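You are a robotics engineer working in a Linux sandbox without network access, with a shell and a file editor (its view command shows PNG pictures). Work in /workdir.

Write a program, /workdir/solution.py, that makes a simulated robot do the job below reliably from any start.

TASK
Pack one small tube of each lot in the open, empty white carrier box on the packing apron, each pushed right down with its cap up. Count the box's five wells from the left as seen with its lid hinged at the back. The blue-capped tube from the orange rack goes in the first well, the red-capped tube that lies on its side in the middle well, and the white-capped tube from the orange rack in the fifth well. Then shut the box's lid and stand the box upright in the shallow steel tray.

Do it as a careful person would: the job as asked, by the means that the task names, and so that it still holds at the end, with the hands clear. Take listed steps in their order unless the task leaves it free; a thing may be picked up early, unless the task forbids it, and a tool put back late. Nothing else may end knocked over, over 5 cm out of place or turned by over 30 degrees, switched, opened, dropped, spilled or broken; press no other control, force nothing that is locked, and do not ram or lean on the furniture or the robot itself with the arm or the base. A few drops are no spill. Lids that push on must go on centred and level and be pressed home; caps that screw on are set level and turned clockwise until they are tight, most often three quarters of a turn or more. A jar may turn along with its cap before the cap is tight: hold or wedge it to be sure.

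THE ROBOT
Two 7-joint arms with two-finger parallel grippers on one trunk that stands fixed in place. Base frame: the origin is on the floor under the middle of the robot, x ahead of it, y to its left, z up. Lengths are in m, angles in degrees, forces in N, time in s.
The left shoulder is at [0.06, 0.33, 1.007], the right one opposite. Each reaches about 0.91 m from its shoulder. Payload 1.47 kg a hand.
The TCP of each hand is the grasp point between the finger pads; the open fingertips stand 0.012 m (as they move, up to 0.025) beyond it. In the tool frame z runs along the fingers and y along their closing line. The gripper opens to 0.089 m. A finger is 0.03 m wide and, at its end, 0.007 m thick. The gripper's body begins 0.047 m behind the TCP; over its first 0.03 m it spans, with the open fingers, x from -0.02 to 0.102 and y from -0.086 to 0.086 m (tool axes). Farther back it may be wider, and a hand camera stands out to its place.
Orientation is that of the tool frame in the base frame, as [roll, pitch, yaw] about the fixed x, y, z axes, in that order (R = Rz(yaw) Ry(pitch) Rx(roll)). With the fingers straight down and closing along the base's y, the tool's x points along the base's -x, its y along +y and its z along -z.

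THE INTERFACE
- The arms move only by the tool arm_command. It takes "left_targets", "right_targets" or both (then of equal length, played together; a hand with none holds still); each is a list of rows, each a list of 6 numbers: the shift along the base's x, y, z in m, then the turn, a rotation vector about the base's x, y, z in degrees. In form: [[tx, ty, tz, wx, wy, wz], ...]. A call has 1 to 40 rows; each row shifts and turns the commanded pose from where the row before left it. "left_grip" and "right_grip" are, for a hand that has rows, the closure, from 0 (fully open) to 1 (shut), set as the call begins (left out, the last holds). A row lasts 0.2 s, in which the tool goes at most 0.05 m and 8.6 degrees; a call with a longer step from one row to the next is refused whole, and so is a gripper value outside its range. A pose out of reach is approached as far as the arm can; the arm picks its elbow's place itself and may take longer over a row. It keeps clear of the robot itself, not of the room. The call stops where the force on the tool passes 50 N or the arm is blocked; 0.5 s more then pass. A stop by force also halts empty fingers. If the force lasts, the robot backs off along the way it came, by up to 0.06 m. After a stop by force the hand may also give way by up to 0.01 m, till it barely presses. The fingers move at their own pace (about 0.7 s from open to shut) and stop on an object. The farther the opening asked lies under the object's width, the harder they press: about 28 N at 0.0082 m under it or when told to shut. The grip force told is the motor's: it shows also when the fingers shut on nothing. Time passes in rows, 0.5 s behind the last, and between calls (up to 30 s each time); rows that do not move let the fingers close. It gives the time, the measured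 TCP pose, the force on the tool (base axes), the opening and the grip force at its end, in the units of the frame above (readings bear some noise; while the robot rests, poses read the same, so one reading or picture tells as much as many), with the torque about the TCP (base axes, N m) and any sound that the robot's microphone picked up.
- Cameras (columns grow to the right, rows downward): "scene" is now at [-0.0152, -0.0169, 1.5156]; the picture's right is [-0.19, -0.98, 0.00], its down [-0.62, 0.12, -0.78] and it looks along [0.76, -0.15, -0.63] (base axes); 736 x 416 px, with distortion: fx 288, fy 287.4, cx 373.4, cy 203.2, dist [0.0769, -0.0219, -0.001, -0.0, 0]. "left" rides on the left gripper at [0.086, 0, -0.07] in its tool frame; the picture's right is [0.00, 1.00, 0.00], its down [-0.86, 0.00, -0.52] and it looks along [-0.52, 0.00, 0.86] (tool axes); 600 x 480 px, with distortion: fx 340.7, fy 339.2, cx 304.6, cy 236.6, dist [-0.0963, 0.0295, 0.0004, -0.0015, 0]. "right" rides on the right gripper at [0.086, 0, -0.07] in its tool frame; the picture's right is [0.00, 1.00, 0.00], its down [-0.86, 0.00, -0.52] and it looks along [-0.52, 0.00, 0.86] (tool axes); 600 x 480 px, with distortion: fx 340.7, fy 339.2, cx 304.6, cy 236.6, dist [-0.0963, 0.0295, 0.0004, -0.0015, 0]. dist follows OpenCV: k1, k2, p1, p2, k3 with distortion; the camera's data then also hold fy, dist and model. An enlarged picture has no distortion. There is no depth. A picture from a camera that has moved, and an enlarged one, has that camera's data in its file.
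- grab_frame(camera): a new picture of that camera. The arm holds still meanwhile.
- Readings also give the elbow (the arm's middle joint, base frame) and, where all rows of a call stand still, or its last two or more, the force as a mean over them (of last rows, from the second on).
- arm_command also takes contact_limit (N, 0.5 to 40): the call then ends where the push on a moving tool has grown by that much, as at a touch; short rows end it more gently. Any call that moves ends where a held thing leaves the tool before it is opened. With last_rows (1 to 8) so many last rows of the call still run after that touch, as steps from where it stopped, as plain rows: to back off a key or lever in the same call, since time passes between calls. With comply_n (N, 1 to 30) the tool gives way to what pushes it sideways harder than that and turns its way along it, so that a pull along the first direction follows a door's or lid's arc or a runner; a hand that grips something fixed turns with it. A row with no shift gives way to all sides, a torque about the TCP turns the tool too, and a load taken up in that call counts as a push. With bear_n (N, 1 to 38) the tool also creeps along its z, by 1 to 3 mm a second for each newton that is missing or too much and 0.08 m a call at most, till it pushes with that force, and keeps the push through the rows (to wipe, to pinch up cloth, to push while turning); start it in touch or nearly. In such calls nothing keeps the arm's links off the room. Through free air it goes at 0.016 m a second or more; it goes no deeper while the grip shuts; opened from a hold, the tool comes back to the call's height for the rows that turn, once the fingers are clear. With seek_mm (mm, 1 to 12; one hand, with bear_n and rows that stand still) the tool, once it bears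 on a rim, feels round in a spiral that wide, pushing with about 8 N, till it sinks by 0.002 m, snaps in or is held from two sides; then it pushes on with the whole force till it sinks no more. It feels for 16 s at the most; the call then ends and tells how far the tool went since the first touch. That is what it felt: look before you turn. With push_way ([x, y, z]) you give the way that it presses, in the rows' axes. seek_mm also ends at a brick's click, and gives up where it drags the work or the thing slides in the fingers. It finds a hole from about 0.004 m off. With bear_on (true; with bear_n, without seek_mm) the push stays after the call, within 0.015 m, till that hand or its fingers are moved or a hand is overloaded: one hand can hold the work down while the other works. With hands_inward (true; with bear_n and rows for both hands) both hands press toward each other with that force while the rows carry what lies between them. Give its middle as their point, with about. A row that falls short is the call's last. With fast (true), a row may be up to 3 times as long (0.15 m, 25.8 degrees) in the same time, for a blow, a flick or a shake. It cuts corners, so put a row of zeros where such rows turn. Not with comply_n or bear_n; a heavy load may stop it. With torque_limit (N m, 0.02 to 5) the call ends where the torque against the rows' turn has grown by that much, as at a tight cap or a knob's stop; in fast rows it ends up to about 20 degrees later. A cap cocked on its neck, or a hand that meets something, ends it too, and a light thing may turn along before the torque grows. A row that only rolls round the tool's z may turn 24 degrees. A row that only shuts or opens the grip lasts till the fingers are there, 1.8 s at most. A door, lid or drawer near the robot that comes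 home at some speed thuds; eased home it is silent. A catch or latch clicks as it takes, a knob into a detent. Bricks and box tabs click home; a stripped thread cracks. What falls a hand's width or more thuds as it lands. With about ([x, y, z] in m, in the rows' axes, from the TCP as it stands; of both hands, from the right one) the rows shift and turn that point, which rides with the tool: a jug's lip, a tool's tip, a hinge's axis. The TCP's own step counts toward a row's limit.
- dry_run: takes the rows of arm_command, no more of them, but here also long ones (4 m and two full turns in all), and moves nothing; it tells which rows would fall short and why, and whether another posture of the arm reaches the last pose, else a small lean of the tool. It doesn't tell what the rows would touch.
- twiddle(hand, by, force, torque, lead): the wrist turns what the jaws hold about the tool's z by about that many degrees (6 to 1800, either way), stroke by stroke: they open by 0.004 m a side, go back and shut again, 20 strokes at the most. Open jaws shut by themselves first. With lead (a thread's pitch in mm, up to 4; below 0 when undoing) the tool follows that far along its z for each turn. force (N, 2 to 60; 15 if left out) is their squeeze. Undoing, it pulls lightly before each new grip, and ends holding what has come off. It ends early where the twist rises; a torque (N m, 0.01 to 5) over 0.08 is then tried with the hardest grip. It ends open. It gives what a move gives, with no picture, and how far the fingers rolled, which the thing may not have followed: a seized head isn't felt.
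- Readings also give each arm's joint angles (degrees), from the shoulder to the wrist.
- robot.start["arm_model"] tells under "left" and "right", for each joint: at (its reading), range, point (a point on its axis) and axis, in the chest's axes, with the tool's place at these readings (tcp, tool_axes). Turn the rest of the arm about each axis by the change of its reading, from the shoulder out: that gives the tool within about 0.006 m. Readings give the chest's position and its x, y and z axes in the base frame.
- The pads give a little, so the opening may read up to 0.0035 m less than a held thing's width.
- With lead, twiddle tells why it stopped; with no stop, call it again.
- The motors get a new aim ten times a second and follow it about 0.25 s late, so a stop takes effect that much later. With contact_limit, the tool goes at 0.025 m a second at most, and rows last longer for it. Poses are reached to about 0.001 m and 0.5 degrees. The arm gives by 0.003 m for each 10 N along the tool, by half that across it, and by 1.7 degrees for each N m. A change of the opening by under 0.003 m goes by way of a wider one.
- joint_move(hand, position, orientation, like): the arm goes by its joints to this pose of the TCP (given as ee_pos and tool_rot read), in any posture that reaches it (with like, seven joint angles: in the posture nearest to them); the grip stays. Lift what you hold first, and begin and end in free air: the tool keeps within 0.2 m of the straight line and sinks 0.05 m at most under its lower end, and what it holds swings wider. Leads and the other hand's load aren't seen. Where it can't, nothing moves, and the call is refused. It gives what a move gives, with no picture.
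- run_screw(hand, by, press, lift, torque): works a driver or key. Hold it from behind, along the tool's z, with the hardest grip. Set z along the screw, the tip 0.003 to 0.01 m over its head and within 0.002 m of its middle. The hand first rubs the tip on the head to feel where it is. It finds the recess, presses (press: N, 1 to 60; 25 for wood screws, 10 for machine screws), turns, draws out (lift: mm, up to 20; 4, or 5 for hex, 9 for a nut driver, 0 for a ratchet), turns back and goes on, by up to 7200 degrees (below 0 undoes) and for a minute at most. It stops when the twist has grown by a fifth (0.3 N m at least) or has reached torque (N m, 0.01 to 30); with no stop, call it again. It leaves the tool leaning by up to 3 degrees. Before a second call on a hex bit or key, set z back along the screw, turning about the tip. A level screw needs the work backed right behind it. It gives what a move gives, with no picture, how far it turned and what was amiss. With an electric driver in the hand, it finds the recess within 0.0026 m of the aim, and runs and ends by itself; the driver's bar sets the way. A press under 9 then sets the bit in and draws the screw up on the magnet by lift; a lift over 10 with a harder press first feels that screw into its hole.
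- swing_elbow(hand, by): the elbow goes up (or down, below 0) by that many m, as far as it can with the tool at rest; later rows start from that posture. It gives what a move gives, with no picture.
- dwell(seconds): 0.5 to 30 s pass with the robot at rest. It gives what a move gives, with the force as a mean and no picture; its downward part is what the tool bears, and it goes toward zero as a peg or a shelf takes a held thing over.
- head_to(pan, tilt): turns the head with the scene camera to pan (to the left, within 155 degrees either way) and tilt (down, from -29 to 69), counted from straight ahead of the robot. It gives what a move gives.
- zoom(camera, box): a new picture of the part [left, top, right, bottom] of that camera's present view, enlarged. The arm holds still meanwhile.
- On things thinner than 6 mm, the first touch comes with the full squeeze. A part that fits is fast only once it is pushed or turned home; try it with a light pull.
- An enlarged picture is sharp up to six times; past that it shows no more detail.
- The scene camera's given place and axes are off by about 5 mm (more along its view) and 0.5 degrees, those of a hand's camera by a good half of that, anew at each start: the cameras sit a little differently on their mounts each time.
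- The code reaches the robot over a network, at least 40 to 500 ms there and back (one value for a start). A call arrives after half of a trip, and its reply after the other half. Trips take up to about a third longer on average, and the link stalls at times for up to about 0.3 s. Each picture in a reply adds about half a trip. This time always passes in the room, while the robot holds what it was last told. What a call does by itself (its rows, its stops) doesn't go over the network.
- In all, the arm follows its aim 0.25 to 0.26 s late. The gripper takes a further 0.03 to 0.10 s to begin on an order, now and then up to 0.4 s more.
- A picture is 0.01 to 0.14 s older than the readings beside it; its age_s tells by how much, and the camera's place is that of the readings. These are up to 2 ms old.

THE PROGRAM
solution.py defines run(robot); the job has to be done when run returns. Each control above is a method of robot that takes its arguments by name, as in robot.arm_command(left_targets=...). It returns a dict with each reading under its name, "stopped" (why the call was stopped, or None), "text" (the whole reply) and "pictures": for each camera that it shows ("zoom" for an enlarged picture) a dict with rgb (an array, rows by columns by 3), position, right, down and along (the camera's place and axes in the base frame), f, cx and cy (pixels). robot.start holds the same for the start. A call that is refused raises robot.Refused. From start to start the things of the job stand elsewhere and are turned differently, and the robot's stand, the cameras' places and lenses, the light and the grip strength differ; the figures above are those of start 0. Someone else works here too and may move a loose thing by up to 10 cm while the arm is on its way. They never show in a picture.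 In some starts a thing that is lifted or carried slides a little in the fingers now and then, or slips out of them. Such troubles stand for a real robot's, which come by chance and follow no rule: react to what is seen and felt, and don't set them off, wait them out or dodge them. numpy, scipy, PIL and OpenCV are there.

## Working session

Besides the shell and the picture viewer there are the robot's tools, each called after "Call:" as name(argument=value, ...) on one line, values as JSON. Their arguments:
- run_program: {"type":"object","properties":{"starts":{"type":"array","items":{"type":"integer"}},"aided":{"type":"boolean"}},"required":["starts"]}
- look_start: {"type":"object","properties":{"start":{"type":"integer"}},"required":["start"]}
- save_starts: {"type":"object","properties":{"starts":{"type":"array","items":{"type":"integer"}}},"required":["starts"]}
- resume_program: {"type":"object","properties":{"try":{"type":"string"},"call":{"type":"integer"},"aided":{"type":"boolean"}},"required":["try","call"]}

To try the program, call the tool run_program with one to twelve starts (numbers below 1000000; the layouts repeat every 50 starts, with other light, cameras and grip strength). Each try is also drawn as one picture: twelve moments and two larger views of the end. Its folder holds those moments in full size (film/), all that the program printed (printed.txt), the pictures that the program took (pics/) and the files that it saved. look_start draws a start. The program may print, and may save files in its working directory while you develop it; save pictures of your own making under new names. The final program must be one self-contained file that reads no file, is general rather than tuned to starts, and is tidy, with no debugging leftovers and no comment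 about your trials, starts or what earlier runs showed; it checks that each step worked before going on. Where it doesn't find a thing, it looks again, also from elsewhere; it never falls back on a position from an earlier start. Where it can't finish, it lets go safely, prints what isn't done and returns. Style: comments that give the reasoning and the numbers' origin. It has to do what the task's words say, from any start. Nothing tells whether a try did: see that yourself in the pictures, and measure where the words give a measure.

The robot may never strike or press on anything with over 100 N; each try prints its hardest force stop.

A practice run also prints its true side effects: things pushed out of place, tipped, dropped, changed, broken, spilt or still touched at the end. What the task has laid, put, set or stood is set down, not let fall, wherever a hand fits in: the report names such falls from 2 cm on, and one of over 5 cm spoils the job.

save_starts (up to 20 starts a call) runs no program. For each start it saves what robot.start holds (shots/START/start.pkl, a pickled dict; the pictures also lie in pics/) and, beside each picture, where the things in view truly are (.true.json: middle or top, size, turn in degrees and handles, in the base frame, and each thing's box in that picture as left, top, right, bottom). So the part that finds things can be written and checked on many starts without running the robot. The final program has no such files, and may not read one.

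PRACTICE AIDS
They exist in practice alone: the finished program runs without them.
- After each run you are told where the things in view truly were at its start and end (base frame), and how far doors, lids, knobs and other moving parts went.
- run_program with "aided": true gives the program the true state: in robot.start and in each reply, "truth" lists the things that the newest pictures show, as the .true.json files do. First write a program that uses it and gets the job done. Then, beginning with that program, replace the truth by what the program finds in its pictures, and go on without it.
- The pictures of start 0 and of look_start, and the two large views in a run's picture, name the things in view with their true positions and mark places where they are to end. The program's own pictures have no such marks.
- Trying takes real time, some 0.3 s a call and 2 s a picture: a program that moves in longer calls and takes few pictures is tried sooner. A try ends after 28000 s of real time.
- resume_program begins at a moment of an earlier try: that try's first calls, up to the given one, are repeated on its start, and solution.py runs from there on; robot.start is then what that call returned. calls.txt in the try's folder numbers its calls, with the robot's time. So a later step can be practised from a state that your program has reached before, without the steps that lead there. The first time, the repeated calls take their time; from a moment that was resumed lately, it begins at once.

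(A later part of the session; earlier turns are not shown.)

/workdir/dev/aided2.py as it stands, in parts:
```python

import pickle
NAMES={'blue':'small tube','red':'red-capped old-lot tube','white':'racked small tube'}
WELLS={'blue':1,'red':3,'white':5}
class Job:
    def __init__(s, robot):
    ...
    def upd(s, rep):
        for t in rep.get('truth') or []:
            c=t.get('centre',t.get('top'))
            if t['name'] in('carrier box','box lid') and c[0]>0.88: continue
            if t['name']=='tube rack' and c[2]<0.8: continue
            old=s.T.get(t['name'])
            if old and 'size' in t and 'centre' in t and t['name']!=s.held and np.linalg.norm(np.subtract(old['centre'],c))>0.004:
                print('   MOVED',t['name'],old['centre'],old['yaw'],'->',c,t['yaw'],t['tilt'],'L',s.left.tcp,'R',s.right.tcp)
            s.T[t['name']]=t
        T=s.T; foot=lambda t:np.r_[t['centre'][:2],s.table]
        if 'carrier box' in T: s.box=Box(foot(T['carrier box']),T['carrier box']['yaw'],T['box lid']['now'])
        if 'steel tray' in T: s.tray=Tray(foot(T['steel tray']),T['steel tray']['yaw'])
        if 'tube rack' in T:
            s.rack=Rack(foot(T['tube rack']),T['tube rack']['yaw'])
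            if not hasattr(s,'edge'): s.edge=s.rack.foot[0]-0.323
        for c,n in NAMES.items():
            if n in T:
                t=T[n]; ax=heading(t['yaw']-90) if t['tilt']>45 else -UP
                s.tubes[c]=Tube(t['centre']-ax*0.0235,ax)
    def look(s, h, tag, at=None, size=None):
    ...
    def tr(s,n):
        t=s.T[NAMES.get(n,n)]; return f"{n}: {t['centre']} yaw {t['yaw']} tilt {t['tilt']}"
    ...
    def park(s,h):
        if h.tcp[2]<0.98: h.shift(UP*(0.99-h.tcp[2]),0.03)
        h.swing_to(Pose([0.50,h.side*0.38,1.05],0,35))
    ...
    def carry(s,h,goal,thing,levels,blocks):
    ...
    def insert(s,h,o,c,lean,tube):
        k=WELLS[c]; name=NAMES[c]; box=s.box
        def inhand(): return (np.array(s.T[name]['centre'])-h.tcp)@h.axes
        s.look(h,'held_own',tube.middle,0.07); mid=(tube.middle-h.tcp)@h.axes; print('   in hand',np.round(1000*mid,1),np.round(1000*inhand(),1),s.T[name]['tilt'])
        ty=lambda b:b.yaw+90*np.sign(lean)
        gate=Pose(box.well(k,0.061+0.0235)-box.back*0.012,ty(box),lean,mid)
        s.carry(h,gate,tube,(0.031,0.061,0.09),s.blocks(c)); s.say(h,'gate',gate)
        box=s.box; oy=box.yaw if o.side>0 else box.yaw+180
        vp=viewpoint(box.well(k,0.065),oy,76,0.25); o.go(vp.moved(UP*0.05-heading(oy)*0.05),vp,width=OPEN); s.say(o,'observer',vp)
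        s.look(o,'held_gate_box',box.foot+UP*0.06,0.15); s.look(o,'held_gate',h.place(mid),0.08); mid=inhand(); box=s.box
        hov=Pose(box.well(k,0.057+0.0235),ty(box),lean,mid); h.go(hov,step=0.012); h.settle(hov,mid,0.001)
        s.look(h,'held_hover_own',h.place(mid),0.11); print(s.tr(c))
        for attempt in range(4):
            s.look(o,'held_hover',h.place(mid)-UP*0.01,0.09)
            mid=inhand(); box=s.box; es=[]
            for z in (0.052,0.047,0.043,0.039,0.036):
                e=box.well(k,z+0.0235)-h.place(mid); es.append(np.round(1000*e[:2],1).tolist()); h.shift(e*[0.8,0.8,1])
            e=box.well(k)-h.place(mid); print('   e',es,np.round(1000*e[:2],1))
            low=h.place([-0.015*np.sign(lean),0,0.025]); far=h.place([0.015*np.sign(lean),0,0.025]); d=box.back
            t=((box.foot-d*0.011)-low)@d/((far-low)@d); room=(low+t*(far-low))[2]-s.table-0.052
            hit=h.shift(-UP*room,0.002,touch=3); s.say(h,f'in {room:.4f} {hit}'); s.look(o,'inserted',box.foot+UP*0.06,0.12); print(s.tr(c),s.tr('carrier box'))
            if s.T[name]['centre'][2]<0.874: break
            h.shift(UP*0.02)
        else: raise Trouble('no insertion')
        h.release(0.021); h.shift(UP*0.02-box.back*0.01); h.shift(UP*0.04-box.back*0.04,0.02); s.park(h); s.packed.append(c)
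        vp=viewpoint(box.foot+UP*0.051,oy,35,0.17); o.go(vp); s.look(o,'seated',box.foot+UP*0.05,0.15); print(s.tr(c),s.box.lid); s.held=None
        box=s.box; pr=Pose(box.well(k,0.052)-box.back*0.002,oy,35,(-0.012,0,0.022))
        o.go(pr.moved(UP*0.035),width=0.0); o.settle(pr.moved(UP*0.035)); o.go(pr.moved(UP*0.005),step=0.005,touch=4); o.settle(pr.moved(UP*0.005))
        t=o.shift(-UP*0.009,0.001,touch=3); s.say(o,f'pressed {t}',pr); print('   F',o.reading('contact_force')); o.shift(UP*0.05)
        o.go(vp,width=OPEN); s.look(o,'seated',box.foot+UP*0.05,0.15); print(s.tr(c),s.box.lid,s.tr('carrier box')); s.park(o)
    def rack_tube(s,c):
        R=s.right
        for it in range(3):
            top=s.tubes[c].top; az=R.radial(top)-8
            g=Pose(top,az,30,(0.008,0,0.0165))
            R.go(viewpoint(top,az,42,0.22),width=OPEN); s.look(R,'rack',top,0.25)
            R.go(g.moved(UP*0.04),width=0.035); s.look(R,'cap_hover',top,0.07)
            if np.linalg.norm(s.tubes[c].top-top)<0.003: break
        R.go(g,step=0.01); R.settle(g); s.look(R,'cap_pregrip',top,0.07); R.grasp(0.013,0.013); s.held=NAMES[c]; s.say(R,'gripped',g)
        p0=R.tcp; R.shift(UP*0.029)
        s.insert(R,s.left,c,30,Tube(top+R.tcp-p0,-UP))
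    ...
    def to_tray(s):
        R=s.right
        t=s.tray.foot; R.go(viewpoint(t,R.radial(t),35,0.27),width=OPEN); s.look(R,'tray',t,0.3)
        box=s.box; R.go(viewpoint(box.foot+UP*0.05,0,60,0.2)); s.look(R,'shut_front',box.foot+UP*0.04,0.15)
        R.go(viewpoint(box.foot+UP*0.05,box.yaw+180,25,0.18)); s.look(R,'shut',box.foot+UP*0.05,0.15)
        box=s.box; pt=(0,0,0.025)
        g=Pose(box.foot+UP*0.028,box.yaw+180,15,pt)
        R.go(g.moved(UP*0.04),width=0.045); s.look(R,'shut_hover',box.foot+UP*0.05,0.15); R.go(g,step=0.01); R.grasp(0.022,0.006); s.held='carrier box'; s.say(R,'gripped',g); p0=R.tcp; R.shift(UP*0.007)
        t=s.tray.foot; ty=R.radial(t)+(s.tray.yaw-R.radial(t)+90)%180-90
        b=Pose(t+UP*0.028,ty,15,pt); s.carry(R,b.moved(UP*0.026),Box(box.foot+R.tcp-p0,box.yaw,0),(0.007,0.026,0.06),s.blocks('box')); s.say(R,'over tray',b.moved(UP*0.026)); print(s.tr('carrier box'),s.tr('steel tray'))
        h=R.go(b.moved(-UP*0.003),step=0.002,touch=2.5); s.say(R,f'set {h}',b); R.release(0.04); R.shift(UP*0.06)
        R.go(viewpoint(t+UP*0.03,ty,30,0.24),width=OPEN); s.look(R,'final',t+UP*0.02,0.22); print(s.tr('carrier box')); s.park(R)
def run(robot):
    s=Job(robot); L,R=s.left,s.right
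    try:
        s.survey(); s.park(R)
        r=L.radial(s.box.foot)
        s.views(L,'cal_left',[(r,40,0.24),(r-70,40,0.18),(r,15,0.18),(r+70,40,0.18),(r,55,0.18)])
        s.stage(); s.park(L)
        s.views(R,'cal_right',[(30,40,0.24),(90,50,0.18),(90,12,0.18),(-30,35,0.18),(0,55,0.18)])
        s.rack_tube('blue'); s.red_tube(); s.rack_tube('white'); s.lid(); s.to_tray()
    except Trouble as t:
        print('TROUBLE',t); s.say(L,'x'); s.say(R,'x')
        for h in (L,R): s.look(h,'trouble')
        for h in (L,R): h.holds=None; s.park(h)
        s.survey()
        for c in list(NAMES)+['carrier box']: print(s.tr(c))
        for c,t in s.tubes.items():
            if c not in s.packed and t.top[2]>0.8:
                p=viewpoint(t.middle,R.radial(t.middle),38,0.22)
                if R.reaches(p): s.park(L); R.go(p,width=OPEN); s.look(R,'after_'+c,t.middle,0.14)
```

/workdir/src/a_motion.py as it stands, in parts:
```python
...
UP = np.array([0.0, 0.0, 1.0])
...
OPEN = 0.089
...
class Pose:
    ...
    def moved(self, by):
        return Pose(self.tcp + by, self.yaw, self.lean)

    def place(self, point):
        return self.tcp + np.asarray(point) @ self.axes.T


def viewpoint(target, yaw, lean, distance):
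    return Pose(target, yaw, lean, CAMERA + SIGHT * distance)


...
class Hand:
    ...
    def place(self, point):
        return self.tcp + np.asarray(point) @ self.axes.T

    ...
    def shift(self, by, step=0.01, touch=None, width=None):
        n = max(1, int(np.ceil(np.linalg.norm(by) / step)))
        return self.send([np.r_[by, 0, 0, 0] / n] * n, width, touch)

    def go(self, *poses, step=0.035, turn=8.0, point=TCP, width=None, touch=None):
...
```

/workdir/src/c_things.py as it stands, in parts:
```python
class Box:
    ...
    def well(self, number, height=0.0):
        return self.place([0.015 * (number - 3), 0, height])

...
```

View /tmp/m.png

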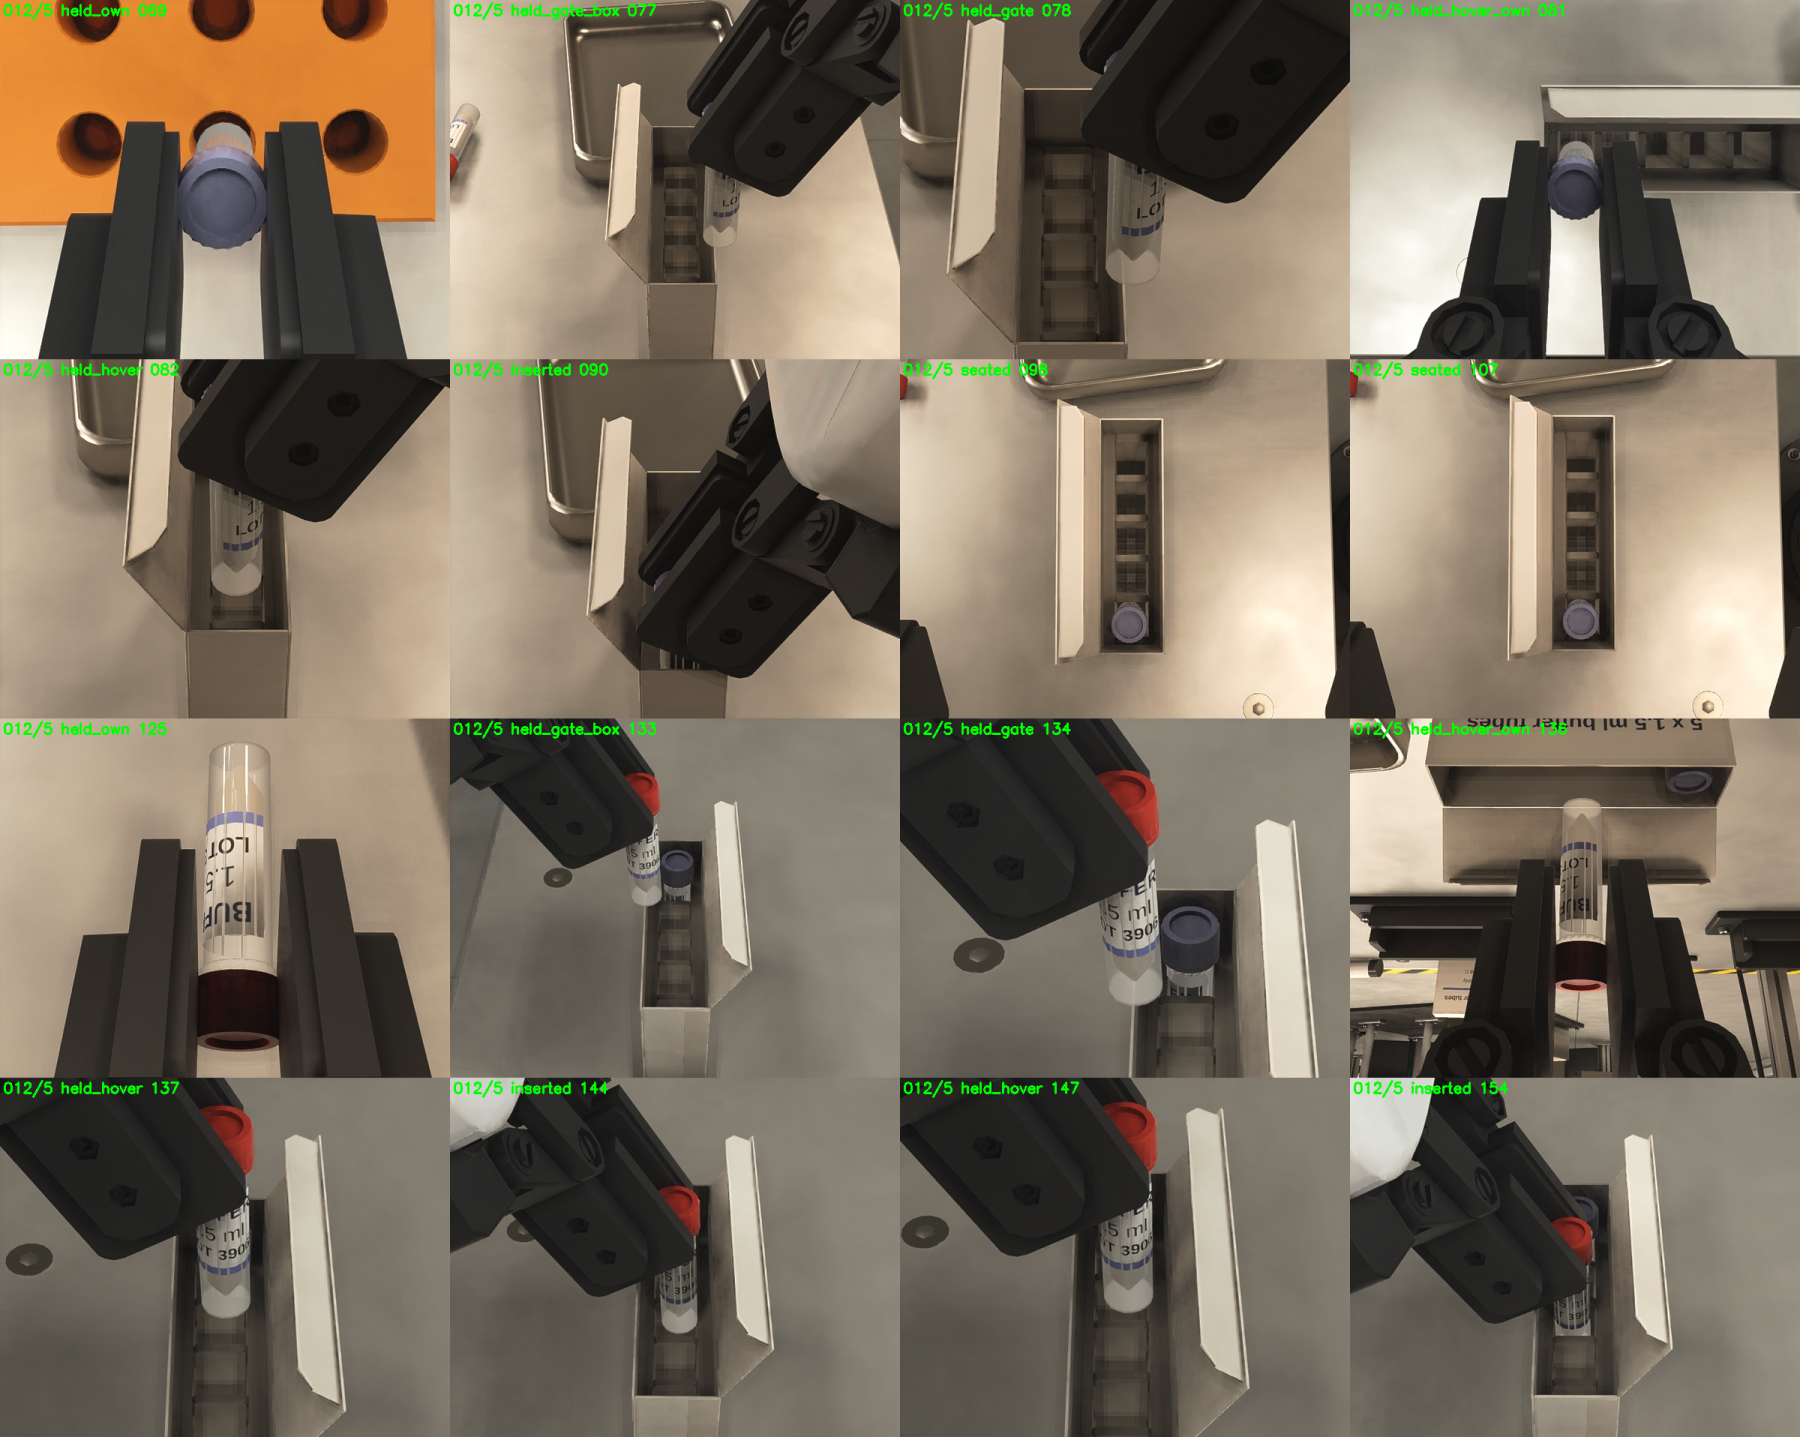

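```bash
cd /workdir && python3 - <<'EOF'
p='dev/aided2.py'; s=open(p).read()
s=s.replace("import pickle\n","import pickle\n_f=open('say.txt','w'); _p=print\ndef print(*a): _p(*a,file=_f,flush=True)\n",1)
s=s.replace("[(r,40,0.24),(r-70,40,0.18),(r,15,0.18),(r+70,40,0.18),(r,55,0.18)]","[(r,32,0.22),(r-80,48,0.18),(r-40,10,0.18),(r+40,12,0.18),(r+80,48,0.18)]")
s=s.replace("[(30,40,0.24),(90,50,0.18),(90,12,0.18),(-30,35,0.18),(0,55,0.18)]","[(30,32,0.22),(110,48,0.18),(70,12,0.18),(0,12,0.18),(-40,42,0.18)]")
s=s.replace("box=s.box; R.go(viewpoint(box.foot+UP*0.05,0,60,0.2)); s.look(R,'shut_front',box.foot+UP*0.04,0.15)","box=s.box; R.go(viewpoint(box.foot+UP*0.05,box.yaw+180,60,0.2)); s.look(R,'shut_side',box.foot+UP*0.04,0.15)")
s=s.replace("R.go(viewpoint(top,az,42,0.22),width=OPEN)","R.go(viewpoint(top,az,38,0.22),width=OPEN)")
s=s.replace("gate=Pose(box.well(k,0.061+0.0235)-box.back*0.012","gate=Pose(box.well(k,0.061+0.0235)-box.back*0.024")
s=s.replace("s.look(o,'held_gate_box',box.foot+UP*0.06,0.15); s.look(o,'held_gate',h.place(mid),0.08);","aim=box.well(k,0.06)*0.5+box.well(3,0.06)*0.5; s.look(o,'held_gate',aim,0.11); s.look(h,'held_gate_own',box.foot+UP*0.06,0.13);")
s=s.replace("s.look(o,'held_hover',h.place(mid)-UP*0.01,0.09)","s.look(o,'held_hover',aim,0.11)").replace("s.look(o,'inserted',box.foot+UP*0.06,0.12)","s.look(o,'inserted',aim,0.11)")
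s=s.replace("hov=Pose(box.well(k,0.057+0.0235)","hov=Pose(box.well(k,0.060+0.0235)").replace("s.look(h,'held_hover_own',h.place(mid),0.11)","s.look(h,'held_hover_own',box.foot+UP*0.06,0.13)").replace("for z in (0.052,0.047,0.043,0.039,0.036)","for z in (0.054,0.048,0.043,0.039,0.036)")
s=s.replace("p0=R.tcp; R.shift(UP*0.007)","p0=R.tcp; R.shift(UP*0.012)").replace("s.carry(R,b.moved(UP*0.026),Box(box.foot+R.tcp-p0,box.yaw,0),(0.007,0.026,0.06)","s.carry(R,b.moved(UP*0.032),Box(box.foot+R.tcp-p0,box.yaw,0),(0.012,0.034,0.065)")
s=s.replace("print('TROUBLE',t);","print('TROUBLE',t); _p('TROUBLE',t);")
s=s.replace("if old and 'size' in t and 'centre' in t and t['name']!=s.held and","if old and 'size' in t and 'centre' in t and t['name']!=s.held and t['name'] not in [NAMES[c] for c in s.packed] and")
s=s.replace("o.go(vp,width=OPEN); s.look(o,'seated',box.foot+UP*0.05,0.15); print(s.tr(c),s.box.lid,s.tr('carrier box')); s.park(o)","s.park(o)")
open(p,'w').write(s)
EOF
cat src/a_motion.py src/b_picture.py src/c_things.py dev/aided2.py > solution.py
```

```text
(no output)
```

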